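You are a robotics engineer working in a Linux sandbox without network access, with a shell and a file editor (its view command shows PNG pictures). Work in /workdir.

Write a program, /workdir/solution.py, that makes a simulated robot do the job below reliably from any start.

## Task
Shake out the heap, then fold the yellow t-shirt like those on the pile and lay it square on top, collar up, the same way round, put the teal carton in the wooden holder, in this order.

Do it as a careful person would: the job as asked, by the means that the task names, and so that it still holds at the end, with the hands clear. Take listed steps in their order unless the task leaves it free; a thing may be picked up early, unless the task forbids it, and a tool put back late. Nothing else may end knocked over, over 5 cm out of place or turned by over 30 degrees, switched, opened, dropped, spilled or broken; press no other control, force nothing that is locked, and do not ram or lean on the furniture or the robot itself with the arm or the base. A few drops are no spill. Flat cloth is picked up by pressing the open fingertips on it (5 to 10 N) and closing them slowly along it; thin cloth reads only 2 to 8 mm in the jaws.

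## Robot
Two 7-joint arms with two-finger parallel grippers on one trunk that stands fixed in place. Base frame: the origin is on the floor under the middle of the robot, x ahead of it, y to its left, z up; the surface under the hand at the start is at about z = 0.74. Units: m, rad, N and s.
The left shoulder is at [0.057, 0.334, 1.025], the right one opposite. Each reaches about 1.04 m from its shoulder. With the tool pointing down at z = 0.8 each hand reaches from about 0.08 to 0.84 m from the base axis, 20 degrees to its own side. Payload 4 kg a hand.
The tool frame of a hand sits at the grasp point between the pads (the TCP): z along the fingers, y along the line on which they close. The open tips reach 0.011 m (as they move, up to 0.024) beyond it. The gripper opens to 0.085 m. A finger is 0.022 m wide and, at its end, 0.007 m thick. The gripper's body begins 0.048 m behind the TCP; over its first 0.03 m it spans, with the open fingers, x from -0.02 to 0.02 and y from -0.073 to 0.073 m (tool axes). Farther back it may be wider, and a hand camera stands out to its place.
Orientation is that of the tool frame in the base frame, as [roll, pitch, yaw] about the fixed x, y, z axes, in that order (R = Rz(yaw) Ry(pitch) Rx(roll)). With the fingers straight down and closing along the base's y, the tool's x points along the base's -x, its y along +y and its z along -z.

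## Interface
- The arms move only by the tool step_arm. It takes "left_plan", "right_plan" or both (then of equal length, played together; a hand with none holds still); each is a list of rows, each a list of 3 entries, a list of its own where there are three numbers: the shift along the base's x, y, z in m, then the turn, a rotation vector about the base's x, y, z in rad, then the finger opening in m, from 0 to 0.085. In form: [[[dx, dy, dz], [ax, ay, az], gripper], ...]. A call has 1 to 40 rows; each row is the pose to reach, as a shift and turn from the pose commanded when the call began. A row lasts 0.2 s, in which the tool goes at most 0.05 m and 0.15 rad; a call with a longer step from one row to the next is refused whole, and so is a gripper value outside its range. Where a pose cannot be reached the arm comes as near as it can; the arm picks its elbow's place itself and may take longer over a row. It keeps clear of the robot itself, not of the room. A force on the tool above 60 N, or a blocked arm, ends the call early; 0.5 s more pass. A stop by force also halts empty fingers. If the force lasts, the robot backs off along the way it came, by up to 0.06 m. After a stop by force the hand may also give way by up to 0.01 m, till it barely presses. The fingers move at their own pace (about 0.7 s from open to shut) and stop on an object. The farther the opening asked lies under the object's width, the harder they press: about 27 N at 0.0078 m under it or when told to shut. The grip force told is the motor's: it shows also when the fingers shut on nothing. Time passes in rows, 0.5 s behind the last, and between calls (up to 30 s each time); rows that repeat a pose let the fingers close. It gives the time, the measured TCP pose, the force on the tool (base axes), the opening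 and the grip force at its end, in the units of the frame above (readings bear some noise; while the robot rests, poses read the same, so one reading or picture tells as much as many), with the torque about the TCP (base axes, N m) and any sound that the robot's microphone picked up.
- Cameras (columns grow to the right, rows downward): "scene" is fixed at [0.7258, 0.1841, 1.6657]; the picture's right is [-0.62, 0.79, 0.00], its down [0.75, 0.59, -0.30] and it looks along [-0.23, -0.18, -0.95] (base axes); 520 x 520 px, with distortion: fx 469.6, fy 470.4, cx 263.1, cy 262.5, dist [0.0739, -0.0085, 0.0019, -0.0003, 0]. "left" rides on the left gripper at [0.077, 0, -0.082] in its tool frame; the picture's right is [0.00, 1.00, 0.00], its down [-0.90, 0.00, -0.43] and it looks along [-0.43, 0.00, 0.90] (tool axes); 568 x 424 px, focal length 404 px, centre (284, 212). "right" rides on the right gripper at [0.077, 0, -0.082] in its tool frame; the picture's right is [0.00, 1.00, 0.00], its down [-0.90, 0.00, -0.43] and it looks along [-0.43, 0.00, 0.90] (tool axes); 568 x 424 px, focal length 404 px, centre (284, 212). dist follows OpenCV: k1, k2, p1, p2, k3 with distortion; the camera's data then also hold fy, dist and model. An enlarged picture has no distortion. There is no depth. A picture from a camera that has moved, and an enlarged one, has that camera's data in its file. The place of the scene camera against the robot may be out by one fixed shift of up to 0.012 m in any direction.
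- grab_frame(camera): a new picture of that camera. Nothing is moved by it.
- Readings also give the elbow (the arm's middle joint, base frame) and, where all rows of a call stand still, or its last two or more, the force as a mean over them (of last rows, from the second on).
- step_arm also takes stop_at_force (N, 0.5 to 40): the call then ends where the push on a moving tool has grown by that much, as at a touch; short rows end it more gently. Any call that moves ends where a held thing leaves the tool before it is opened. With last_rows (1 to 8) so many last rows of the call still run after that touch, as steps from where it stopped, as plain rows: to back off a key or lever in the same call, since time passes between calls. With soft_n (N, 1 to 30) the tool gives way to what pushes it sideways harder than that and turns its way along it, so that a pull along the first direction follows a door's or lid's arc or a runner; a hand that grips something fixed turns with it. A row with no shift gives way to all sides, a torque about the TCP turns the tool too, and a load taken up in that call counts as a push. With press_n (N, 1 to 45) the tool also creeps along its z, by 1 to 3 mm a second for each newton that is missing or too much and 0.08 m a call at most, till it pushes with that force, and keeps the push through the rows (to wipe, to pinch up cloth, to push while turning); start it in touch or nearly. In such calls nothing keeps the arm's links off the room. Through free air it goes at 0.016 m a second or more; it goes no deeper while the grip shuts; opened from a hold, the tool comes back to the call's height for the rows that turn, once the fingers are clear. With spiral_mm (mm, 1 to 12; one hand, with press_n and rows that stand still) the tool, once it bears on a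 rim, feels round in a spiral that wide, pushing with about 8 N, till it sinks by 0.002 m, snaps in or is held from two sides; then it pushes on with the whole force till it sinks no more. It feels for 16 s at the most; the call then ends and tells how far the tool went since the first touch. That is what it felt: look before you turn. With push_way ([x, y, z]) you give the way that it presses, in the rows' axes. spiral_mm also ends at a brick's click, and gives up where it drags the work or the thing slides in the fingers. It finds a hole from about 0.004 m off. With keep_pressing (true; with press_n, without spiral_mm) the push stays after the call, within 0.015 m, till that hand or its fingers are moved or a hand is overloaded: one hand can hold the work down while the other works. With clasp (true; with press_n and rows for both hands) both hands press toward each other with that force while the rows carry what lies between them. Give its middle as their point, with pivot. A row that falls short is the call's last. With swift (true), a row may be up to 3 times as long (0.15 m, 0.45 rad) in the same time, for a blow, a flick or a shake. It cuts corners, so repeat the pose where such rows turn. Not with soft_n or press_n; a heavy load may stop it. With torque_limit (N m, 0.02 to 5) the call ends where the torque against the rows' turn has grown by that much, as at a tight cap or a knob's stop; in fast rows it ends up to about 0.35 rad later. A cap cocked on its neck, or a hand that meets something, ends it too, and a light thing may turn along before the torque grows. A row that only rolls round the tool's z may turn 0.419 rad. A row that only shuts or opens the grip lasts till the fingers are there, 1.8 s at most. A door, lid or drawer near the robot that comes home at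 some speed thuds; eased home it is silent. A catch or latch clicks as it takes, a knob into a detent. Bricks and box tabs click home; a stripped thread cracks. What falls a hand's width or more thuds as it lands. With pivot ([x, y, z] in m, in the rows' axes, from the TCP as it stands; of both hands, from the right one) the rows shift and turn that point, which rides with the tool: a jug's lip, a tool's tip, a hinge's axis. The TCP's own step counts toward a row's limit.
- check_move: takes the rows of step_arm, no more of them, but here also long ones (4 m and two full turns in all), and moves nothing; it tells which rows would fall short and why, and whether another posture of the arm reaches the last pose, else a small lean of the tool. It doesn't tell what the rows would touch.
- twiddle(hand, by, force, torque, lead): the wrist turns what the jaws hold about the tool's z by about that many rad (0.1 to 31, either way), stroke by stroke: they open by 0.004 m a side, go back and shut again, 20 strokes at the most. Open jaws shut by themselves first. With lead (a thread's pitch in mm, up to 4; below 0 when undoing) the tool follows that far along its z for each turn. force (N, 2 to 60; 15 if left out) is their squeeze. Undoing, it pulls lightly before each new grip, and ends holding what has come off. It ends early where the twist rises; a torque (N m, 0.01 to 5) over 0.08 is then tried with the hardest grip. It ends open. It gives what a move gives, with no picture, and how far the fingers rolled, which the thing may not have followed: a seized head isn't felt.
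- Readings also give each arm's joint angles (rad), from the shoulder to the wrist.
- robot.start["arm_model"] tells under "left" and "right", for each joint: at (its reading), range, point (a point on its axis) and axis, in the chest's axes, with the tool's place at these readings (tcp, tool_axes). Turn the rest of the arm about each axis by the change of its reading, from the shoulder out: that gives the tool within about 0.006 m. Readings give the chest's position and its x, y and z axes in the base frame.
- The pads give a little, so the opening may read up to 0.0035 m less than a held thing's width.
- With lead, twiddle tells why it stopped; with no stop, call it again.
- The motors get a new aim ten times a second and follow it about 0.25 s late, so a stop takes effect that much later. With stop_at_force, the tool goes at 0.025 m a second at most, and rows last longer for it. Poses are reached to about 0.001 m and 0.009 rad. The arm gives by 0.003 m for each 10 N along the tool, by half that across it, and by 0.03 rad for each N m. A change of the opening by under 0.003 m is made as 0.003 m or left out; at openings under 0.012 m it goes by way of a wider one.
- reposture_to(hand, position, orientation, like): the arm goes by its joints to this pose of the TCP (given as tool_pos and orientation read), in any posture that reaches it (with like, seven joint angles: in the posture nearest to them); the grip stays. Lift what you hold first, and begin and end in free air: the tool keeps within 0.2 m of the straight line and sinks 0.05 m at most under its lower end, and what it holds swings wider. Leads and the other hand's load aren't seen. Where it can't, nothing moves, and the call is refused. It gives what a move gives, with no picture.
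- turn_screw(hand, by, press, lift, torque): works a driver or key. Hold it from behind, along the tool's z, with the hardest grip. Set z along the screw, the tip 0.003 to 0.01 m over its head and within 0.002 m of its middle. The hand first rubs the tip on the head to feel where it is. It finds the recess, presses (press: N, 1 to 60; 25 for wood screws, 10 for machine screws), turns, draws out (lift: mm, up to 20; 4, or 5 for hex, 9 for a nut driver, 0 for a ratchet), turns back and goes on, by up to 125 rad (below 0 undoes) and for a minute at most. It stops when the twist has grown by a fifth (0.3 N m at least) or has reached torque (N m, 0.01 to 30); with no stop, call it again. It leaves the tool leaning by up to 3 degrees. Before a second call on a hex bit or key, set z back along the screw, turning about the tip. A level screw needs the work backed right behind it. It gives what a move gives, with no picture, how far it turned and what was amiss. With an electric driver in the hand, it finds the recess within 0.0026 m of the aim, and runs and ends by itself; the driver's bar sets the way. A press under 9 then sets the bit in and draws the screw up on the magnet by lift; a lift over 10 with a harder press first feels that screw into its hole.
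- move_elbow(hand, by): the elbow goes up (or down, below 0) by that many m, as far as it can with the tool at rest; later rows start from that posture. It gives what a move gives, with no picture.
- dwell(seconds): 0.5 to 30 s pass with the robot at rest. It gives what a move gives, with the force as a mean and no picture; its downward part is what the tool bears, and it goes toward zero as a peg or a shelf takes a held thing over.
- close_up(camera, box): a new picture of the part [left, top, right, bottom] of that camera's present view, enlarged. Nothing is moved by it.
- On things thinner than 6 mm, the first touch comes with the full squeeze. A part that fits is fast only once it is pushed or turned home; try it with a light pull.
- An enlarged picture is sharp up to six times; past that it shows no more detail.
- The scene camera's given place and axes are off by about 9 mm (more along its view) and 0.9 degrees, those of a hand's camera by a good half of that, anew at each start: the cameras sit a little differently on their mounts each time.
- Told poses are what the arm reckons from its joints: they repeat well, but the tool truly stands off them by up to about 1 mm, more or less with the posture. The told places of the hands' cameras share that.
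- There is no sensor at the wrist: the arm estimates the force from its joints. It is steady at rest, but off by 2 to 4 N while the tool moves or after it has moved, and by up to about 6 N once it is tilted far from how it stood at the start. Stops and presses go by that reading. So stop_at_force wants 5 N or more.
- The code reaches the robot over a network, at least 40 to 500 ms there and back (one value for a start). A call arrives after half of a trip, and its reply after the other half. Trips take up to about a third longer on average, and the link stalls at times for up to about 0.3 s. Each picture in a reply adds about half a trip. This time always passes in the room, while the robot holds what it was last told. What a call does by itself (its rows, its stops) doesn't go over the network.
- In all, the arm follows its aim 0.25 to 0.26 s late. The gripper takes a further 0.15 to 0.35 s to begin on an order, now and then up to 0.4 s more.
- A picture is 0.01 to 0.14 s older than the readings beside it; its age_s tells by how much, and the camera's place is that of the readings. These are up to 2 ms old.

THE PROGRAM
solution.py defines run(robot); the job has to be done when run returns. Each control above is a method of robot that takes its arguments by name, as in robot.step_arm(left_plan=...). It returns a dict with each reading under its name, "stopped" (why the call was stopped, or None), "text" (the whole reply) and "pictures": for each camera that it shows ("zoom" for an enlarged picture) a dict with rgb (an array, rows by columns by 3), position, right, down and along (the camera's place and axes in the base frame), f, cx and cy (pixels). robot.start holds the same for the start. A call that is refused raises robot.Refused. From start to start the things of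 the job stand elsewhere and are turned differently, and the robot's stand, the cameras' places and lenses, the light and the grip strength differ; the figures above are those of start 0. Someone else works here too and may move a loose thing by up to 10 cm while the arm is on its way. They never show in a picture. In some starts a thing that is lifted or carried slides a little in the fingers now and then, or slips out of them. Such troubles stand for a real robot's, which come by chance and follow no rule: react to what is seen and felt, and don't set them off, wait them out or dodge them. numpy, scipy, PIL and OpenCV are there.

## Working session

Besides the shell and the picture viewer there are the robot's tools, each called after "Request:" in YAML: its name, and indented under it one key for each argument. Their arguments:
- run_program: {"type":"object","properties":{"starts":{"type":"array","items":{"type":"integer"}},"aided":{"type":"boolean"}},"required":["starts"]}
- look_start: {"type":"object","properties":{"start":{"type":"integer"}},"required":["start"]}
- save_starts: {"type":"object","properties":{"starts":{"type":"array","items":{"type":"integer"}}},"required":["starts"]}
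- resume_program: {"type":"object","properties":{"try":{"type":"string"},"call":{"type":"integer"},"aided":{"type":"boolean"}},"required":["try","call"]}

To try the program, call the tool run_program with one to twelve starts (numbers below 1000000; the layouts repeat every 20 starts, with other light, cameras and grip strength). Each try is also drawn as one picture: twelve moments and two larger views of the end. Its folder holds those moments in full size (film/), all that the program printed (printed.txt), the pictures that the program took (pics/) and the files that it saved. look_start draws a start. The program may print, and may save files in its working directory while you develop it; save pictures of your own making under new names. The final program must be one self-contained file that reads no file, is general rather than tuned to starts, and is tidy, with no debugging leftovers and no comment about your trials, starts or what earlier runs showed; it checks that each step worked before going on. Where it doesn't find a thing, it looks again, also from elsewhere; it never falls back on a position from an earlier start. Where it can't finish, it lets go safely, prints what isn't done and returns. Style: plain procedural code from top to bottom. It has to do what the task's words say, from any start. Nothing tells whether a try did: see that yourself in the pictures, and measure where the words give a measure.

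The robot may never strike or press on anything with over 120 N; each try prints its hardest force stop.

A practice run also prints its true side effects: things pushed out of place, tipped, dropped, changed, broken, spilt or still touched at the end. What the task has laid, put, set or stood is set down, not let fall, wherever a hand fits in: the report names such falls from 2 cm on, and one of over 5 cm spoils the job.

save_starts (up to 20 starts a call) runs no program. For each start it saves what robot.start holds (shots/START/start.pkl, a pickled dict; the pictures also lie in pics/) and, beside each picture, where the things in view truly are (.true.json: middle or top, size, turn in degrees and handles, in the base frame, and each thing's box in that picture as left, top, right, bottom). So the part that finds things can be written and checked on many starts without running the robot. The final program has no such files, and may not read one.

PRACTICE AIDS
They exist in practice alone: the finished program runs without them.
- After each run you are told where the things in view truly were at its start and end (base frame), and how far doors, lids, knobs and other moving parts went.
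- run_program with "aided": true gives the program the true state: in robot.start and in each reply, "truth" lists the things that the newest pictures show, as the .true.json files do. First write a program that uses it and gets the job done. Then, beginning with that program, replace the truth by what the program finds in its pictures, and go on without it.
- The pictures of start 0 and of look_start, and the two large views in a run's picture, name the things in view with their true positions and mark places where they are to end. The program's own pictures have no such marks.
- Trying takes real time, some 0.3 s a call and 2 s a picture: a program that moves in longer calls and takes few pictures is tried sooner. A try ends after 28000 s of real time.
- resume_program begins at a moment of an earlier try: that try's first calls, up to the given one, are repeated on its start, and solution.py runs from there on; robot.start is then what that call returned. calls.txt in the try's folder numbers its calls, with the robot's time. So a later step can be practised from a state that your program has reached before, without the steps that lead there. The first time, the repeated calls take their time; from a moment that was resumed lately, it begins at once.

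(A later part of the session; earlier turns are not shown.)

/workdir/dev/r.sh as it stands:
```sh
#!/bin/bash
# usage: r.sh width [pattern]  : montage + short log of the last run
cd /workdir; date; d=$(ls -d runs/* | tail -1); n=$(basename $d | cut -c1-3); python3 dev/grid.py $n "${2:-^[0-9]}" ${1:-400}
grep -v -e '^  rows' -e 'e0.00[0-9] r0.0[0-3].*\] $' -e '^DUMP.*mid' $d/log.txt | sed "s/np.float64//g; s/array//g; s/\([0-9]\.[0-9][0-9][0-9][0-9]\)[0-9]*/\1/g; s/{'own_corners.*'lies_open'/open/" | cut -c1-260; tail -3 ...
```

Request:
resume_program:
  try: "019_start4"
  call: 95
  aided: true

```text
start 4: the program crashed; ended at 276 s after 21 calls; force stops 0; side effects: promo tee is still touched; picture: runs/020_start4/film.png
truly, at the start (base frame, m): yellow t-shirt middle [0.656, 0.073, 0.772], its own corners (two of the hem, then the upper outer ends) [[0.66, -0.006, 0.741], [0.651, 0.066, 0.741], [0.754, 0.123, 0.741], [0.579, 0.019, 0.741]], the middle of its top edge [0.678, 0.157, 0.745], 20% lying open; teal carton middle [0.562, 0.289, 0.763], turned -93.0 degrees; wooden holder top [0.706, 0.272, 0.753], turned -97.0 degrees; folded yellow t-shirt middle [0.651, 0.442, 0.78], turned -96.0 degrees; pile board middle [0.651, 0.401, 0.753], turned -97.0 degrees; folded yellow t-shirt middle [0.661, 0.439, 0.759], turned -98.0 degrees
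truly, at the end (base frame, m): yellow t-shirt middle [0.713, -0.082, 0.745], its own corners (two of the hem, then the upper outer ends) [[0.929, 0.077, 0.751], [0.938, -0.196, 0.745], [0.601, -0.302, 0.747], [0.628, -0.101, 0.754]], the middle of its top edge [0.521, -0.07, 0.742], 79% lying open; teal carton middle [0.562, 0.289, 0.763], turned -93.0 degrees; wooden holder top [0.706, 0.272, 0.753], turned -97.0 degrees; pile board middle [0.651, 0.401, 0.753], turned -97.0 degrees; folded yellow t-shirt middle [0.651, 0.442, 0.78], turned -96.0 degrees; folded yellow t-shirt middle [0.661, 0.439, 0.759], turned -98.0 degrees
Traceback (most recent call last):
  File "solution.py", line 1119, in run
    mask = fold_shirt(mask, frame)
  File "solution.py", line 909, in fold_shirt
    mask = fold_sides(mask, frame, width)
  File "solution.py", line 873, in fold_sides
    fold_edge(hand, farthest(lower, heading(frame[2] + side * 1.9)), corner_out, hem_target)
    ~~~~~~~~~^^^^^^^^^^^^^^^^^^^^^^^^^^^^^^^^^^^^^^^^^^^^^^^^^^^^^^^^^^^^^^^^^^^^^^^^^^^^^^^
  File "solution.py", line 852, in fold_edge
    pinch(poses)
    ~~~~~^^^^^^^
  File "solution.py", line 481, in pinch
    carry({hand: [(None, None, PINCH), (None, None, 0.0)] for hand in poses}, press_n=7, push_way=[0, 0, -1])
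    ~~~~~^^^^^^^^^^^^^^^^^^^^^^^^^^^^^^^^^^^^^^^^^^^^^^^^^^^^^^^^^^^^^^^^^^^^^^^^^^^^^^^^^^^^^^^^^^^^^^^^^^^^
  File "solution.py", line 434, in carry
    raise Mishap("the cloth slipped")
<run_path>.Mishap: the cloth slipped
```

```bash
cd /workdir; dev/r.sh 480
```

```text
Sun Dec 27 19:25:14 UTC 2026
  l t=238.6 w2 [0.856 0.087 0.849] e0.015 r0.02 0.0351 [-2.8, -0.2, 3.4] [0.3, 1.2, 0.5, 0.6, -0.8, 1.0, 0.8] 
  r t=238.6 w2 [ 0.88  -0.185  0.851] e0.017 r0.02 0.0351 [1.5, -0.8, 7.7] [-0.0, 1.3, -0.5, 0.5, 0.2, 1.0, 0.6] the arm fell short
READY angle 0.07 body 0.989 misfit 0.0019 along -0.005 across -0.007 turn -0.03 beyond 0.019
DUMP 01_flat open: 0.93, 'top_z': 0.762}
DUMP 02_sleeve open: 0.78, 'top_z': 0.767}
  l t=272.0 w4 [0.913 0.087 0.846] e0.012 r0.01 0.0348 [-2.5, -2.1, 4.2] [0.3, 1.2, 0.5, 0.6, -1.0, 0.8, 0.8] 
  r t=272.0 w4 [ 0.518 -0.352  1.026] e0.005 r0.02 0.0853 [-0.1, -0.5, 2.1] [-0.3, 0.3, -0.3, 1.6, 0.1, 1.1, -0.0] the arm fell short
114 272.0 s step_arm
  File "solution.py", line 434, in carry
    raise Mishap("the cloth slipped")
<run_path>.Mishap: the cloth slipped
```

View /workdir/view/m.jpg

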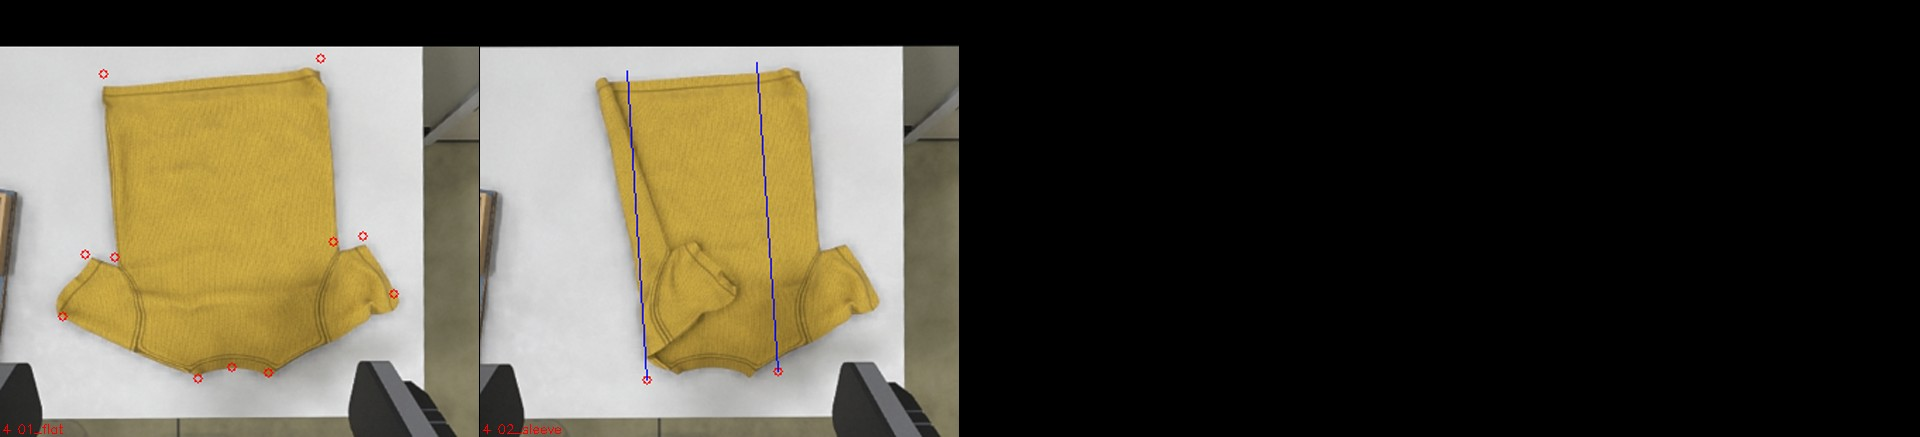

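```bash
cd /workdir; grep -v '^  rows' runs/020_start4/log.txt | cut -c1-150 | sed -n '3,12p;$p' ; grep '^  l' runs/020_start4/log.txt | tail -4 | cut -c1-150
```

```text
  l t=238.6 w2 [0.856 0.087 0.849] e0.015 r0.02 0.0351 [-2.8, -0.2, 3.4] [0.3, 1.2, 0.5, 0.6, -0.8, 1.0, 0.8] 
  r t=238.6 w2 [ 0.88  -0.185  0.851] e0.017 r0.02 0.0351 [1.5, -0.8, 7.7] [-0.0, 1.3, -0.5, 0.5, 0.2, 1.0, 0.6] the arm fell short
  l t=240.0 w2 [0.853 0.092 0.767] e0.003 r0.00 0.0356 [-1.7, -0.2, 11.2] [0.3, 1.3, 0.5, 0.7, -0.9, 0.9, 0.9] 
  r t=240.0 w2 [ 0.875 -0.186  0.767] e0.003 r0.01 0.0356 [-0.2, -1.6, 13.8] [-0.0, 1.4, -0.5, 0.5, 0.2, 0.9, 0.6] 
  l t=242.0 w6 [0.852 0.09  0.768] e0.002 r0.01 0.0019 [-0.8, -2.5, 7.5] [0.3, 1.3, 0.5, 0.7, -0.9, 0.9, 0.9] 
  r t=242.0 w6 [ 0.873 -0.184  0.768] e0.003 r0.02 0.0027 [1.8, 1.3, 7.8] [-0.0, 1.4, -0.5, 0.5, 0.2, 0.9, 0.6] 
  l t=243.8 w6 [0.892 0.113 0.769] e0.004 r0.02 0.0019 [-3.0, -4.0, 3.3] [0.3, 1.4, 0.5, 0.5, -0.9, 0.9, 0.8] 
  r t=243.8 w6 [ 0.916 -0.188  0.769] e0.004 r0.02 0.0027 [0.6, 3.0, 2.7] [-0.0, 1.4, -0.5, 0.4, 0.2, 0.8, 0.7] 
  l t=246.3 w8 [0.892 0.11  0.769] e0.005 r0.02 0.0297 [-1.1, 0.7, 0.2] [0.3, 1.4, 0.5, 0.5, -0.9, 0.9, 0.8] 
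  r t=246.3 w8 [ 0.916 -0.186  0.769] e0.005 r0.03 0.0297 [2.7, -1.1, 1.5] [-0.0, 1.4, -0.5, 0.4, 0.2, 0.8, 0.7] 
  l t=275.4 w8 [0.912 0.092 0.768] e0.002 r0.01 0.0 [-1.0, -0.9, 7.4] [0.3, 1.3, 0.4, 0.7, -1.0, 0.6, 0.9] 
  l t=268.6 w3 [ 0.555 -0.039  1.248] e0.003 r0.02 0.0853 [-1.7, -0.3, 0.9] [1.2, 0.6, 1.1, 0.7, -0.4, 1.6, -0.5] 
  l t=272.0 w4 [0.913 0.087 0.846] e0.012 r0.01 0.0348 [-2.5, -2.1, 4.2] [0.3, 1.2, 0.5, 0.6, -1.0, 0.8, 0.8] 
  l t=273.6 w4 [0.913 0.093 0.768] e0.003 r0.01 0.0351 [-2.1, 0.0, 10.5] [0.3, 1.3, 0.4, 0.7, -1.0, 0.7, 0.9] 
  l t=275.4 w8 [0.912 0.092 0.768] e0.002 r0.01 0.0 [-1.0, -0.9, 7.4] [0.3, 1.3, 0.4, 0.7, -1.0, 0.6, 0.9] 
```

```bash
cd /workdir; ls; ls dev; wc -l dev/[a-h]_*.py; cat dev/a_core.py
```

```text
dev
pics
runs
shots
solution.py
start0
view
a_core.py
b_cloth.py
base.py
c_shape.py
col.py
d_spread.py
dbg.py
dry.sh
e1.py
e10.py
e11.py
e12.py
e13.py
e14.py
e15.py
e16.py
e17.py
e2.py
e3.py
e4.py
e5.py
e6.py
e7.py
e8.py
e9.py
e_fold.py
f_carton.py
fake.py
grid.py
kin.py
kin2.py
last.sh
lib.py
mk.sh
mont.py
old
r.sh
show.py
  406 dev/a_core.py
  147 dev/b_cloth.py
  108 dev/c_shape.py
  172 dev/d_spread.py
  148 dev/e_fold.py
  121 dev/f_carton.py
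 1102 total
"""Shake out a t-shirt, fold it, lay it on its pile, then put the carton in its holder."""
import itertools

import cv2
import numpy as np
from scipy import ndimage, optimize
from scipy.spatial.transform import Rotation
import pickle, time  #DBG
_log = open('log.txt', 'w')  #DBG
def log(*a): print(*a, file=_log, flush=True)  #DBG

TABLE = 0.74
UP = np.array([0.0, 0.0, 1.0])
HANDS = ("left", "right")
SIDE = {"left": 1, "right": -1}
SHOULDER = {hand: np.array([0.06, 0.334 * SIDE[hand], 1.025]) for hand in HANDS}
UPPER_ARM, FOREARM, WRIST_TO_TCP, TIP = 0.421, 0.314, 0.309, 0.02
ELBOW_UP = [0.0, 0.3, 0.0, 1.6, 0.0, 1.1, 0.0]
CAMERA_PLACE, CAMERA_LOOKS = np.array([0.077, 0.0, -0.082]), np.array([-0.43, 0.0, 0.903])
OPEN = 0.085
CLOTH_IN_JAWS = 0.0009

# The top view: rows run toward the robot, columns to its right.
PIXEL = 0.002
VIEW_X, VIEW_Y = (0.40, 1.10), (-0.50, 0.70)

bot = {}


class Failed(Exception):
    """The job cannot be finished."""


class Mishap(Exception):
    """A step went wrong and has to be done again."""


# ---------------------------------------------------------------- geometry

def unit(v):
    return np.asarray(v, float) / max(np.linalg.norm(v), 1e-9)


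def heading(angle):
    return np.array([np.cos(angle), np.sin(angle)])


def bearing(v):
    return np.arctan2(v[1], v[0])


def wrap(angle, period=2 * np.pi):
    return (angle + period / 2) % period - period / 2


def left_of(v):
    return np.array([-v[1], v[0]])


def at(xy, height):
    return np.array([xy[0], xy[1], TABLE + height])


def turn(vector):
    return Rotation.from_rotvec(vector).as_matrix()


def angle_between(axes, others):
    return Rotation.from_matrix(axes @ others.T).magnitude()


def aim(yaw, tilt=0.0, toward=None):
    """Tool axes: fingers down, camera on the side of yaw, then the tips swung toward a bearing."""
    toward = yaw if toward is None else toward
    swing = turn(tilt * np.array([np.sin(toward), -np.cos(toward), 0.0]))
    return swing @ turn(yaw * UP) @ np.diag([1.0, -1.0, -1.0])


def outward(hand, point):
    return bearing(point[:2] - SHOULDER[hand][:2])


def arm_joints(hand, point, axes):
    """Elbow and wrist for a tool pose with the elbow up, or None where the arm does not reach."""
    wrist = point - WRIST_TO_TCP * axes[:, 2]
    span = wrist - SHOULDER[hand]
    length = np.linalg.norm(span)
    if not 0.27 < length < 0.715:
        return None
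    rise = np.arcsin(span[2] / length) + np.arccos(
        (length ** 2 + UPPER_ARM ** 2 - FOREARM ** 2) / (2 * length * UPPER_ARM))
    elbow = SHOULDER[hand] + UPPER_ARM * np.append(np.cos(rise) * unit(span[:2]), np.sin(rise))
    return (elbow, wrist) if rise < 1.45 and unit(wrist - elbow) @ axes[:, 2] > np.cos(1.9) else None


def within_reach(hand, point, axes):
    """The pose, swung about the fingertips as little as it takes for the arm to reach it."""
    tip = point + TIP * axes[:, 2]
    swing = unit(np.cross(axes[:, 2], tip - SHOULDER[hand]))
    for angle in sorted(0.02 * np.arange(-40, 80), key=abs):
        swung = turn(angle * swing) @ axes
        if arm_joints(hand, tip - TIP * swung[:, 2], swung):
            return tip - TIP * swung[:, 2], swung
    return point, axes


def arm_balls(hand, point, axes):
    """Centres and radii of balls that cover the hand, its camera and the arm."""
    joints = arm_joints(hand, point, axes)
    if joints is None:
        return None
    elbow, wrist = joints
    on_tool = np.array([[0, 0, 0, 0.025], [0, 0.04, -0.06, 0.03], [0, -0.04, -0.06, 0.03], [0.077, 0, -0.1, 0.035],
                        [0, 0, -0.12, 0.045], [0.05, 0, -0.17, 0.05], [0, 0, -0.21, 0.05], [0, 0, -0.26, 0.055]])
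    links = np.vstack([np.linspace(wrist, elbow, 6), np.linspace(elbow, SHOULDER[hand], 6)])
    return np.vstack([point + on_tool[:, :3] @ axes.T, links]), np.append(on_tool[:, 3], np.full(12, 0.06))


def arm_gap(poses):
    """Least distance between the two arms at these poses; below zero where they meet or do not reach."""
    balls = [arm_balls(hand, *poses[hand][:2]) for hand in poses]
    if any(b is None for b in balls):
        return -1.0
    if len(balls) == 1:
        return 1.0
    (a, ra), (b, rb) = balls
    return (np.linalg.norm(a[:, None] - b[None], axis=2) - ra[:, None] - rb[None]).min()


def clear_axes(points, yaws):
    """Tool axes for hands at these points, tilted as little as reach and the gap between the arms allow."""
    combos = [(0.0, {})]
    for hand, point in points.items():
        options = []
        for veer in (0.0, 0.5, 1.0):
            toward = outward(hand, point) - SIDE[hand] * veer
            tilts = [t for t in np.arange(0, 1.5, 0.1) if arm_joints(hand, point, aim(yaws[hand], t, toward))]
            options += [(t + 0.1 * veer, aim(yaws[hand], t, toward)) for t in tilts[:7:2]]
        options = options or [(9.0, within_reach(hand, point, aim(yaws[hand]))[1])]
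        combos = [(cost + more, {**chosen, hand: (point, axes)}) for cost, chosen in combos for more, axes in options]
    widest = None
    for _, chosen in sorted(combos, key=lambda combo: combo[0]):
        gap = arm_gap(chosen)
        if widest is None or gap > widest[0]:
            widest = gap, chosen
        if gap > 0.035:
            break
    return {hand: pose[1] for hand, pose in widest[1].items()}


# ---------------------------------------------------------------- moving

def place(hand):
    return np.array(bot["reading"][hand + "_tool_pos"], float)


def attitude(hand):
    return Rotation.from_euler("xyz", bot["reading"][hand + "_orientation"]).as_matrix()


def jaws(hand):
    return bot["reading"][hand + "_opening"]


def holds_cloth(hand):
    return bot["goal"][hand][2] < 0.002 and jaws(hand) > CLOTH_IN_JAWS


def subdivide(stations, longest, widest):
    """Rows of {hand: (point, axes, opening)} from the first station through the others, in bounded steps."""
    rows = []
    for start, end in zip(stations, stations[1:]):
        legs = {hand: (end[hand][0] - start[hand][0], Rotation.from_matrix(end[hand][1] @ start[hand][1].T).as_rotvec())
                for hand in end}
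        count = max(max(np.linalg.norm(way) / longest, np.linalg.norm(spin) / widest, 1) for way, spin in legs.values())
        for share in np.linspace(0, 1, int(np.ceil(count)) + 1)[1:]:
            rows.append({hand: (start[hand][0] + share * way, turn(share * spin) @ start[hand][1], end[hand][2])
                         for hand, (way, spin) in legs.items()})
    return rows


def move(paths, pace=0.045, rest=0, **options):
    """Take each hand through its (point, axes, opening) stations, in step; None keeps a value.

    Returns why the move did not get to its end, or None.
    """
    paths = {hand: path if isinstance(path, list) else [path] for hand, path in paths.items()}
    stations = [{hand: bot["goal"][hand] for hand in paths}]
    for k in range(max(map(len, paths.values()))):
        stations.append({hand: [old if new is None else new for old, new in zip(stations[-1][hand], path[:k + 1][-1])]
                         for hand, path in paths.items()})
    swift = pace > 0.05
    rows = [{hand: (*within_reach(hand, *pose[:2]), pose[2]) for hand, pose in row.items()}
            for row in subdivide(stations, pace, 0.26 if swift else 0.12)]
    rows = subdivide(stations[:1] + rows, *((0.148, 0.4) if swift else (0.049, 0.148)))
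    rows += rows[-1:] * (rest + swift)
    if swift:
        options["swift"] = True
    gaps = [arm_gap({**bot["goal"], **row}) for row in [{}] + rows]
    log('  rows', len(rows), 'gap %.3f' % min(gaps))  #DBG
    if any(-1 < gap < min(0, gaps[0]) - 0.01 for gap in gaps):
        raise Mishap("the arms would meet")
    for first in range(0, len(rows), 40):
        batch, plans = rows[first:first + 40], {}
        for hand in paths:
            point, axes, _ = bot["goal"][hand]
            plans[hand + "_plan"] = [[(p - point).tolist(), Rotation.from_matrix(a @ axes.T).as_rotvec().tolist(), float(o)]
                                     for p, a, o in (row[hand] for row in batch)]
        _t = time.time()  #DBG
        bot["reading"] = bot["robot"].step_arm(**plans, **options)
        stopped = bot["reading"]["stopped"]
        for hand, (point, axes, opening) in batch[-1].items():
            log(' ', hand[0], 't=%.1f' % bot['reading']['time'], 'w%.0f' % (time.time() - _t), np.round(place(hand), 3), 'e%.3f' % np.linalg.norm(place(hand) - point), 'r%.2f' % Rotation.from_matrix(attitude(hand) @ axes.T).magnitude(), jaws(hand), bot['reading'][hand + '_wrist_force'], np.round(bot['reading'][hand + '_joint angles'], 1).tolist(), (stopped or '')[:90])  #DBG
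            if "press_n" in options:
                point = place(hand) - 0.0003 * options["press_n"] * UP
            elif stopped or np.linalg.norm(place(hand) - point) > 0.012 or angle_between(attitude(hand), axes) > 0.1:
                point, axes, stopped = place(hand), attitude(hand), stopped or "the arm fell short"
            bot["goal"][hand] = point, axes, opening
        if stopped:
            return stopped
    return None


def shift(hands, by, opening=None, **options):
    return move({hand: (bot["goal"][hand][0] + by, None, opening) for hand in hands}, **options)


def rest_pose(hand):
    return np.array([0.52, 0.35 * SIDE[hand], 1.03]), aim(0, 0.15), OPEN


def settle_posture(hand):
    """Bring an empty hand to its rest pose with the elbow up and the last joint in mid range."""
    point, axes, _ = rest_pose(hand)
    bot["reading"] = bot["robot"].reposture_to(hand=hand, position=point.tolist(), like=ELBOW_UP,
                                               orientation=Rotation.from_matrix(axes).as_euler("xyz").tolist())
    log('posture', hand, bot['reading']['time'], bot['reading'][hand + '_joint angles'])  #DBG
    bot["goal"][hand] = place(hand), attitude(hand), bot["goal"][hand][2]


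def begin(robot):
    bot.update(robot=robot, reading=robot.start, mount=np.zeros(6), dice=np.random.default_rng(0))
    bot["goal"] = {hand: (place(hand), attitude(hand), min(jaws(hand), OPEN)) for hand in HANDS}
    bot["goal"] = {h: (p, a, o if o > 0.02 else 0.0) for h, (p, a, o) in bot["goal"].items()}  #DBG


# ---------------------------------------------------------------- seeing

def picture():
    """A picture from the left hand's camera, whose place is corrected for how it sits on its mount."""
    reply = bot["robot"].grab_frame(camera="left")
    bot['truth'] = {t['name']: t for t in sorted(reply.get('truth') or [], key=lambda t: t.get('centre', [0, 0, 0])[2])}  #DBG
    shot, mount = reply["pictures"]["left"], bot["mount"]
    axes = np.column_stack([shot["right"], shot["down"], shot["along"]])
    return {**shot, "position": shot["position"] + axes @ mount[:3], "axes": axes @ turn(mount[3:])}


def look_from(spot, height, yaw=0.0, tilt=0.45):
    """Take a picture with the camera at this height and aimed at the spot; both hands must be empty."""
    for hand in HANDS:
        joints = bot["reading"][hand + "_joint angles"]
        if abs(joints[0]) > 2.4 or min(joints[1], joints[3], joints[5] + 0.2) < 0 or abs(joints[6]) > 2.8:
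            settle_posture(hand)
    axes = aim(yaw, tilt)
    along = axes @ CAMERA_LOOKS
    point = at(spot, 0) + height / along[2] * along - axes @ CAMERA_PLACE
    move({"left": (point, axes, OPEN), "right": rest_pose("right")}, pace=0.09, rest=1)
    return picture()


def matched_rays(shots):
    """(pair of pictures, pair of rays in the camera's axes) for the features that two pictures share."""
    sift = cv2.SIFT_create(contrastThreshold=0.015)
    found = [sift.detectAndCompute(cv2.cvtColor(shot["rgb"], cv2.COLOR_RGB2GRAY), None) for shot in shots]
    for pair in itertools.combinations([k for k in range(len(shots)) if len(found[k][0]) > 1], 2):
        for best, second in cv2.BFMatcher().knnMatch(*(found[k][1] for k in pair), k=2):
            if best.distance < 0.8 * second.distance:
                pixels = [found[k][0][i].pt for k, i in zip(pair, (best.queryIdx, best.trainIdx))]
                yield pair, [unit([u - shots[k]["cx"], v - shots[k]["cy"], shots[k]["f"]])
                             for k, (u, v) in zip(pair, pixels)]


def calibrate(spot):
    """Find how the camera sits on its mount: the rays to one thing from different attitudes must meet."""
    shots = [look_from(spot, *view) for view in ((0.46, 1.3, 0.45), (0.3, 0.8, 0.2), (0.36, 0, 0.1), (0.5, 0, 0.5),
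                                                 (0.4, -1.2, 0.5), (0.26, -1.5, 0.1))]
    pickle.dump(shots, open('cal.pkl', 'wb'))  #DBG
    matches = list(matched_rays(shots))
    if len(matches) < 50:
        return
    pairs, rays = map(np.array, zip(*matches))
    origins, axes = (np.array([shot[key] for shot in shots])[pairs] for key in ("position", "axes"))

    def cast(mount):
        return origins + axes @ mount[:3], np.einsum("nkij,nkj->nki", axes @ turn(mount[3:]), rays)

    def gaps(mount):
        starts, ways = cast(mount)
        normals = np.cross(ways[:, 0], ways[:, 1])
        return np.sum(normals * (starts[:, 0] - starts[:, 1]), axis=1) / (np.linalg.norm(normals, axis=1) + 1e-6)

    mount = np.zeros(6)
    starts, ways = cast(mount)
    spots = starts + ways * ((TABLE + 0.03 - starts[..., 2]) / ways[..., 2])[..., None]
    on_table = np.linalg.norm(spots[:, 0] - spots[:, 1], axis=1) < 0.05
    for scale in (0.008, 0.004, 0.002, 0.001, 0.0005, 0.0005):
        weights = on_table / (1 + (gaps(mount) / scale) ** 2)
        mount = optimize.least_squares(lambda m: np.concatenate([weights * gaps(m), 0.2 * m[:3], 0.1 * m[3:]]), mount).x
    log('CAL', np.round(mount * 1000, 1), on_table.sum(), np.sum(abs(gaps(mount)) < 0.001))  #DBG
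    if abs(mount).max() < 0.05:
        bot["mount"] = mount


def project(shot, points):
    right, down, depth = np.moveaxis((points - shot["position"]) @ shot["axes"], -1, 0)
    depth = np.maximum(depth, 1e-3)
    return shot["cx"] + shot["f"] * right / depth, shot["cy"] + shot["f"] * down / depth


def to_table(pixels):
    """Top view pixels (column, row) as places (x, y)."""
    return np.array([VIEW_X[1], VIEW_Y[1]]) - PIXEL * np.asarray(pixels, float)[..., ::-1]


def to_view(places):
    return ((np.array([VIEW_X[1], VIEW_Y[1]]) - np.asarray(places)) / PIXEL)[..., ::-1]


def view_grid():
    rows, columns = np.mgrid[:round(np.ptp(VIEW_X) / PIXEL), :round(np.ptp(VIEW_Y) / PIXEL)]
    return to_table(np.dstack([columns, rows]))


GRID = view_grid()


def top_view(shot, height=0.003):
    """The picture as seen from straight above, true at this height, with the table made neutral grey."""
    u, v = project(shot, np.dstack([GRID, np.full(GRID.shape[:2], TABLE + height)]))
    view = cv2.remap(shot["rgb"].astype(np.float32), u.astype(np.float32), v.astype(np.float32), cv2.INTER_LINEAR)
    colours = shot["rgb"][::4, ::4].reshape(-1, 3).astype(np.float32)
    pale = colours[np.ptp(colours, axis=1) < 0.25 * colours.max(axis=1)]
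    bright = pale[pale[:, 1] >= np.percentile(pale[:, 1], 60)] if len(pale) else colours
    return view / np.maximum(np.median(bright, axis=0), 1).astype(np.float32)


def hsv(view):
    return cv2.split(cv2.cvtColor(cv2.GaussianBlur(view, (0, 0), 0.7), cv2.COLOR_RGB2HSV))


def yellow(view):
    hue, saturation, value = hsv(view)
    return (hue > 35) & (hue < 60) & (saturation > 0.48) & (value > 0.08)


def disc(radius):
    size = 2 * max(round(radius / PIXEL), 1) + 1
    return cv2.getStructuringElement(cv2.MORPH_ELLIPSE, (size, size))


def blobs(mask, least_area):
    """The filled connected parts of a mask, the largest first."""
    labels, count = ndimage.label(cv2.morphologyEx(mask.astype(np.uint8), cv2.MORPH_OPEN, disc(0.002)))
    sizes = np.bincount(labels.ravel())[1:] * PIXEL ** 2
    return [ndimage.binary_fill_holes(labels == k + 1) for k in np.argsort(-sizes) if sizes[k] >= least_area]


def area(mask):
    return mask.sum() * PIXEL ** 2


def outline(mask):
    contours, _ = cv2.findContours(mask.astype(np.uint8), cv2.RETR_EXTERNAL, cv2.CHAIN_APPROX_NONE)
    return to_table(max(contours, key=len)[:, 0])


def nearest_edge(mask, spot):
    edge = outline(mask)
    return edge[np.linalg.norm(edge - spot, axis=1).argmin()]


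def farthest(mask, way):
    edge = outline(mask)
    reach = edge @ way
    return edge[reach > reach.max() - 0.002].mean(axis=0)


def sample(image, places):
    pixels = to_view(places)
    return ndimage.map_coordinates(image.astype(np.float32), [pixels[..., 1], pixels[..., 0]], order=1,
                                   mode="nearest")

def dump(name, shot, view=None, marks=(), **extra):  #DBG
    bot['n'] = bot.get('n', 0) + 1  #DBG
    name = '%02d_%s' % (bot['n'], name)  #DBG
    pickle.dump(dict(shot=shot, truth=bot.get('truth'), **extra), open(name + '.pkl', 'wb'))  #DBG
    if view is None:  #DBG
        cv2.imwrite(name + '.png', shot['rgb'][:, :, ::-1]); return  #DBG
    im = np.clip(view[:, :, ::-1] * 215, 0, 255).astype(np.uint8).copy()  #DBG
    for m in marks:  #DBG
        q = np.round(to_view(np.atleast_2d(m)[:, :2])).astype(np.int32)  #DBG
        cv2.circle(im, tuple(map(int, q[0])), 3, (0, 0, 255), 1)  #DBG
        cv2.polylines(im, [q], False, (255, 0, 0), 1)  #DBG
    cv2.imwrite(name + '.png', im[30:340, 220:560] if not extra.get('pile') else im[70:340, 10:280])  #DBG
    t = bot.get('truth', {}).get('yellow t-shirt')  #DBG
    log('DUMP', name, {k: t[k] for k in ('own_corners', 'neck', 'lies_open', 'top_z')} if t else '')  #DBG
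```

```bash
cd /workdir; cat dev/b_cloth.py dev/c_shape.py
```

```text
# ---------------------------------------------------------------- handling cloth

LAY_Y = -0.07
PINCH = 0.035


def fingertips(axes, opening):
    """From the TCP to the lowest edge of the fingertips."""
    return axes @ [-0.011 * np.clip(8 * axes[2, 0], -1, 1), 0, 0.024 - 0.013 * (opening / OPEN) ** 2]


def holding(point, axes):
    """The station of a shut hand that has its cloth at this point."""
    return point - TIP * axes[:, 2], axes, None


def held(hand):
    point, axes, _ = bot["goal"][hand]
    return point + TIP * axes[:, 2]


def carry(paths, **options):
    """Move hands that hold cloth, and make sure that they still do."""
    move(paths, **options)
    if not all(holds_cloth(hand) for hand in paths):
        raise Mishap("the cloth slipped")


def pinch_poses(hand, spot, across, facing=None):
    """Reachable (cost, point, axes, yaw) to pinch a spot, the best first.

    The jaws should close along across, with the camera on the side of the bearing facing.
    """
    poses = []
    spot = spot if len(spot) == 3 else at(spot, 0)
    facing = outward(hand, spot) if facing is None else facing
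    for twist in np.arange(-1.5, 1.51, 0.15):
        yaw = facing + wrap(bearing(across) + np.pi / 2 + twist - facing, np.pi)
        for tilt in np.arange(-0.4, 1.01, 0.1):
            axes = aim(yaw, tilt)
            point = spot - fingertips(axes, PINCH)
            if abs(wrap(yaw - outward(hand, spot))) < 2.4 and arm_joints(hand, point, axes):
                poses.append((twist ** 2 + (0.6 if tilt > 0 else 1.2) * tilt ** 2, point, axes, yaw))
    return sorted(poses, key=lambda pose: pose[0])


def plan_pinch(spots):
    """(cost, {hand: (point, axes, yaw)}) for {hand: (spot, across[, facing])} with the arms clear of each other."""
    combos = [(0.0, {})]
    for hand in spots:
        poses = pinch_poses(hand, *spots[hand])
        poses = poses[:12] + poses[12::6]
        combos = [(cost + pose[0], {**chosen, hand: pose[1:]}) for cost, chosen in combos for pose in poses]
    for cost, chosen in sorted(combos, key=lambda combo: combo[0])[:1200]:
        raised = {hand: within_reach(hand, pose[0] + 0.07 * UP, pose[1]) for hand, pose in chosen.items()}
        if arm_gap(chosen) > 0.025 and arm_gap(raised) > 0.02:
            return cost, chosen
    return np.inf, None


def pinch(poses):
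    """Press the open fingertips on the cloth and close them along it."""
    if poses is None:
        raise Mishap("the cloth is out of reach")
    over = {hand: [(poses[hand][0] + offset, poses[hand][1], PINCH) for offset in ([0, 0.05 * SIDE[hand], 0.14], 0.07 * UP)]
            if hand in poses else rest_pose(hand) for hand in HANDS}
    try:
        move(over, pace=0.09)
    except Mishap:
        move({hand: rest_pose(hand) for hand in HANDS}, pace=0.09)
        move(over, pace=0.09)
    move({hand: (pose[0] + 0.005 * UP, pose[1], None) for hand, pose in poses.items()}, pace=0.03)
    carry({hand: [(None, None, PINCH), (None, None, 0.0)] for hand in poses}, press_n=7, push_way=[0, 0, -1])


def let_go(away):
    """Open the jaws and leave the way given for each hand, then upward."""
    move({hand: (None, None, 0.03) for hand in away})
    move({hand: [(bot["goal"][hand][0] + np.append(way, height), None, None) for height in (0.015, 0.08)]
          for hand, way in away.items()})


def shake(hands):
    """Jerk the hanging shirt up and down, to and fro."""
    jerks = [np.array([0.05, 0, -0.09]), np.array([0.05, 0, -0.09]), np.zeros(3), np.zeros(3)] * 3
    carry({hand: [(bot["goal"][hand][0] + jerk, None, None) for jerk in jerks] for hand in hands}, pace=0.14)


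def trail_out(hand):
    """Let the shirt hang from one hand, shake it, and lay it out lengthwise."""
    start, end = np.array([0.87, LAY_Y + 0.15 * SIDE[hand]]), np.array([0.51, LAY_Y - 0.13 * SIDE[hand]])
    axes = aim(0, 0.3)
    carry({hand: [holding(at(held(hand), 0.57), axes), holding(at(start - [0.1, 0], 0.58), axes)]})
    shake([hand])
    carry({hand: [holding(at(start, 0.48), axes), holding(at(end, 0.02), axes)]})
    let_go({hand: 0.04 * unit(end - start)})


def hang(poses):
    """Lift the shirt by two points, swing it round to face the robot and pull it taut; gives the hands' yaws."""
    line = (held("left") - held("right"))[:2]
    middle, width = (held("left") + held("right"))[:2] / 2, np.linalg.norm(line)
    swing = wrap(np.pi / 2 - bearing(line))
    yaws = {hand: np.copysign(np.pi / 2, poses[hand][2] + swing) for hand in HANDS}
    paths = {hand: [] for hand in HANDS}
    for share, height in ((0, 0.12), (0.25, 0.24), (0.5, 0.34), (0.75, 0.44), (1, 0.52)):
        centre = middle + share * (np.array([0.68, LAY_Y]) - middle)
        half = 0.47 * width * heading(bearing(line) + share * swing)
        points = {hand: at(centre + SIDE[hand] * half, height) for hand in HANDS}
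        axes = clear_axes(points, {hand: poses[hand][2] + share * (yaws[hand] - poses[hand][2]) for hand in HANDS})
        for hand in HANDS:
            paths[hand].append(holding(points[hand], axes[hand]))
    carry(paths)
    carry({hand: (bot["goal"][hand][0] + [0, SIDE[hand] * (0.54 - width) / 2, 0], None, None) for hand in HANDS},
          pace=0.003, stop_at_force=5)
    carry({hand: (bot["goal"][hand][0] - [0, SIDE[hand] * 0.006, 0], None, None) for hand in HANDS})
    return yaws


def lay_out(poses):
    """Hang the shirt from two pinched points, shake it and lay it out with those points toward the robot."""
    yaws = hang(poses)
    shake(HANDS)
    width = held("left")[1] - held("right")[1]
    log('WIDTH', width, yaws)  #DBG
    paths = {}
    for hand in HANDS:
        inward = aim(yaws[hand], 0.4 if yaws[hand] * SIDE[hand] < 0 else 0.15, -SIDE[hand] * np.pi / 2)
        paths[hand] = [holding(at([x, LAY_Y + SIDE[hand] * width / 2], height), turn([0, -pitch, 0]) @ inward)
                       for x, height, pitch in ((0.93, 0.46, 0.6), (0.93, 0.37, 0.6), (0.73, 0.21, 0.7),
                                                (0.545, 0.07, 0.75), (0.54, 0.025, 0.75))]
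    carry(paths, pace=0.04)
    let_go({hand: np.array([-0.03, 0.02 * SIDE[hand]]) for hand in HANDS})


def recover():
    """Free the hands after a mishap; cloth that one of them still holds up is laid on the table."""
    lifting = [hand for hand in HANDS if holds_cloth(hand) and held(hand)[2] > TABLE + 0.04][-1:]
    free = [hand for hand in HANDS if hand not in lifting]
    move({hand: (None, None, 0.04) for hand in free})
    for hand in free:
        clear = bot["goal"][hand][0] + [0, 0.03 * SIDE[hand], 0.08 if place(hand)[2] < 1.0 else 0.0]
        move({hand: [(clear, None, None), rest_pose(hand)]})
    for hand in lifting:
        trail_out(hand)


# ---------------------------------------------------------------- the shirt's shape

# Half the outline of a flat t-shirt: toward the collar, to the left; the collar's tips are at zero.
LENGTH, HALF_WIDTH = 0.44, 0.155
HALF_PATTERN = np.array([[-0.013, 0], [-0.01, 0.03], [0, 0.05], [-0.05, 0.15], [-0.1, 0.235], [-0.185, 0.197],
                         [-0.18, HALF_WIDTH], [-LENGTH, HALF_WIDTH], [-LENGTH, 0]])
PATTERN = np.vstack([HALF_PATTERN, HALF_PATTERN[-2:0:-1] * [1, -1]])


def from_frame(frame, points):
    """Points given along and across a frame (x, y, angle) as places on the table."""
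    along = heading(frame[2])
    return frame[:2] + np.asarray(points) @ np.array([along, left_of(along)])


def into_frame(frame, places):
    along = heading(frame[2])
    return (np.asarray(places) - frame[:2]) @ np.array([along, left_of(along)]).T


def filled(polygon):
    return cv2.fillPoly(np.zeros(GRID.shape[:2], np.uint8), [np.round(to_view(polygon)).astype(np.int32)], 1) > 0


def along_edges(polygon, step=0.008):
    return np.vstack([np.linspace(a, b, max(round(np.linalg.norm(b - a) / step), 1), endpoint=False)
                      for a, b in zip(polygon, np.roll(polygon, -1, axis=0))])


def edge_distance(mask):
    """Distance from the mask's edge, below zero inside."""
    inside = mask.astype(np.uint8)
    return PIXEL * (cv2.distanceTransform(1 - inside, cv2.DIST_L2, 3) - cv2.distanceTransform(inside, cv2.DIST_L2, 3))


def fit_pattern(mask, angles):
    """The frame in which the flat pattern fits the mask best, and how much of the two overlaps."""
    distance, points = edge_distance(mask), along_edges(PATTERN)
    middle = GRID[mask].mean(axis=0)
    fits = []
    for angle in angles:
        frame = np.append(middle + 0.215 * heading(angle), angle)
        for scale in (0.03, 0.006):
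            frame = optimize.least_squares(lambda f: sample(distance, from_frame(f, points)), frame, loss="cauchy",
                                           f_scale=scale, x_scale=[1, 1, 5], diff_step=None, max_nfev=15).x
        pattern = filled(from_frame(frame, PATTERN))
        fits.append(((pattern & mask).sum() / (pattern | mask).sum(), frame))
    return max(fits, key=lambda fit: fit[0])[::-1]


def find_shoulders(mask):
    """The frame in which collar and shoulders of the pattern fit the mask's edge best, and the mean misfit."""
    distance = edge_distance(mask)
    top = along_edges(PATTERN, 0.005)
    top = top[(top[:, 0] > -0.062) & (abs(top[:, 1]) < 0.18)]
    weights = np.where(abs(top[:, 1]) < 0.065, 2.0, 1.0)
    chest = np.array([[along, across] for along in (-0.08, -0.11, -0.14) for across in np.linspace(-0.12, 0.12, 7)])

    def misfit(frame):
        off = np.minimum(abs(sample(distance, from_frame(frame, top))), 0.012)
        return np.average(off, weights=weights) + 0.02 * np.mean(sample(distance, from_frame(frame, chest)) > 0)

    edge = outline(mask)
    starts = []
    for k in range(0, len(edge), 5):
        angle = bearing(edge[k - 50] - edge[(k + 50) % len(edge)]) + np.pi / 2
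        starts += [np.append(edge[k] + 0.01 * heading(a), a) for a in (angle, angle + np.pi)]
    fits = [optimize.least_squares(lambda f: sample(distance, from_frame(f, top)), frame, loss="cauchy", f_scale=0.005,
                                   x_scale=[1, 1, 8], max_nfev=15).x for frame in sorted(starts, key=misfit)[:12]]
    frame = min(fits, key=misfit)
    return frame, misfit(frame)


def printed(view, mask):
    """Where the print shows on the cloth: it is much less red than the rest."""
    soft = cv2.GaussianBlur(view, (0, 0), 1)
    redness = soft[..., 0] / np.maximum(soft[..., 1], 0.02)
    inner = cv2.erode(mask.astype(np.uint8), disc(0.012)) > 0
    return inner & (redness < 0.9 * np.median(redness[mask])) & (soft[..., 1] > 0.55 * np.median(soft[mask][:, 1]))


def rectangle(length, width):
    return np.array([[1, 1], [1, -1], [-1, -1], [-1, 1]]) * [length / 2, width / 2]


def box_frame(mask, angle):
    """(frame, length, width) of the smallest box round a mask; the frame sits in the middle, turned near angle."""
    middle, _, turned = cv2.minAreaRect(outline(mask).astype(np.float32))
    frame = np.array([*middle, angle + wrap(np.radians(turned) - angle, np.pi / 2)])
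    return frame, *np.ptp(into_frame(frame, outline(mask)), axis=0)


def hull_corners(mask):
    """The corners of the shirt's hull in order, each as (place, way out, share of cloth around it)."""
    hull = cv2.convexHull(outline(mask).astype(np.float32))
    found = []
    cloth = GRID[mask]
    for point in cv2.approxPolyDP(hull, 0.014, True)[:, 0].astype(float):
        near = cloth[np.linalg.norm(cloth - point, axis=1) < 0.05]
        found.append((point, unit(point - near.mean(axis=0)), len(near) * PIXEL ** 2 / (np.pi * 0.05 ** 2)))
    return found


def covered(mask, frame, polygon):
    """The share of a polygon, given in the frame, that the mask covers."""
    return mask[filled(from_frame(frame, polygon))].mean()
```

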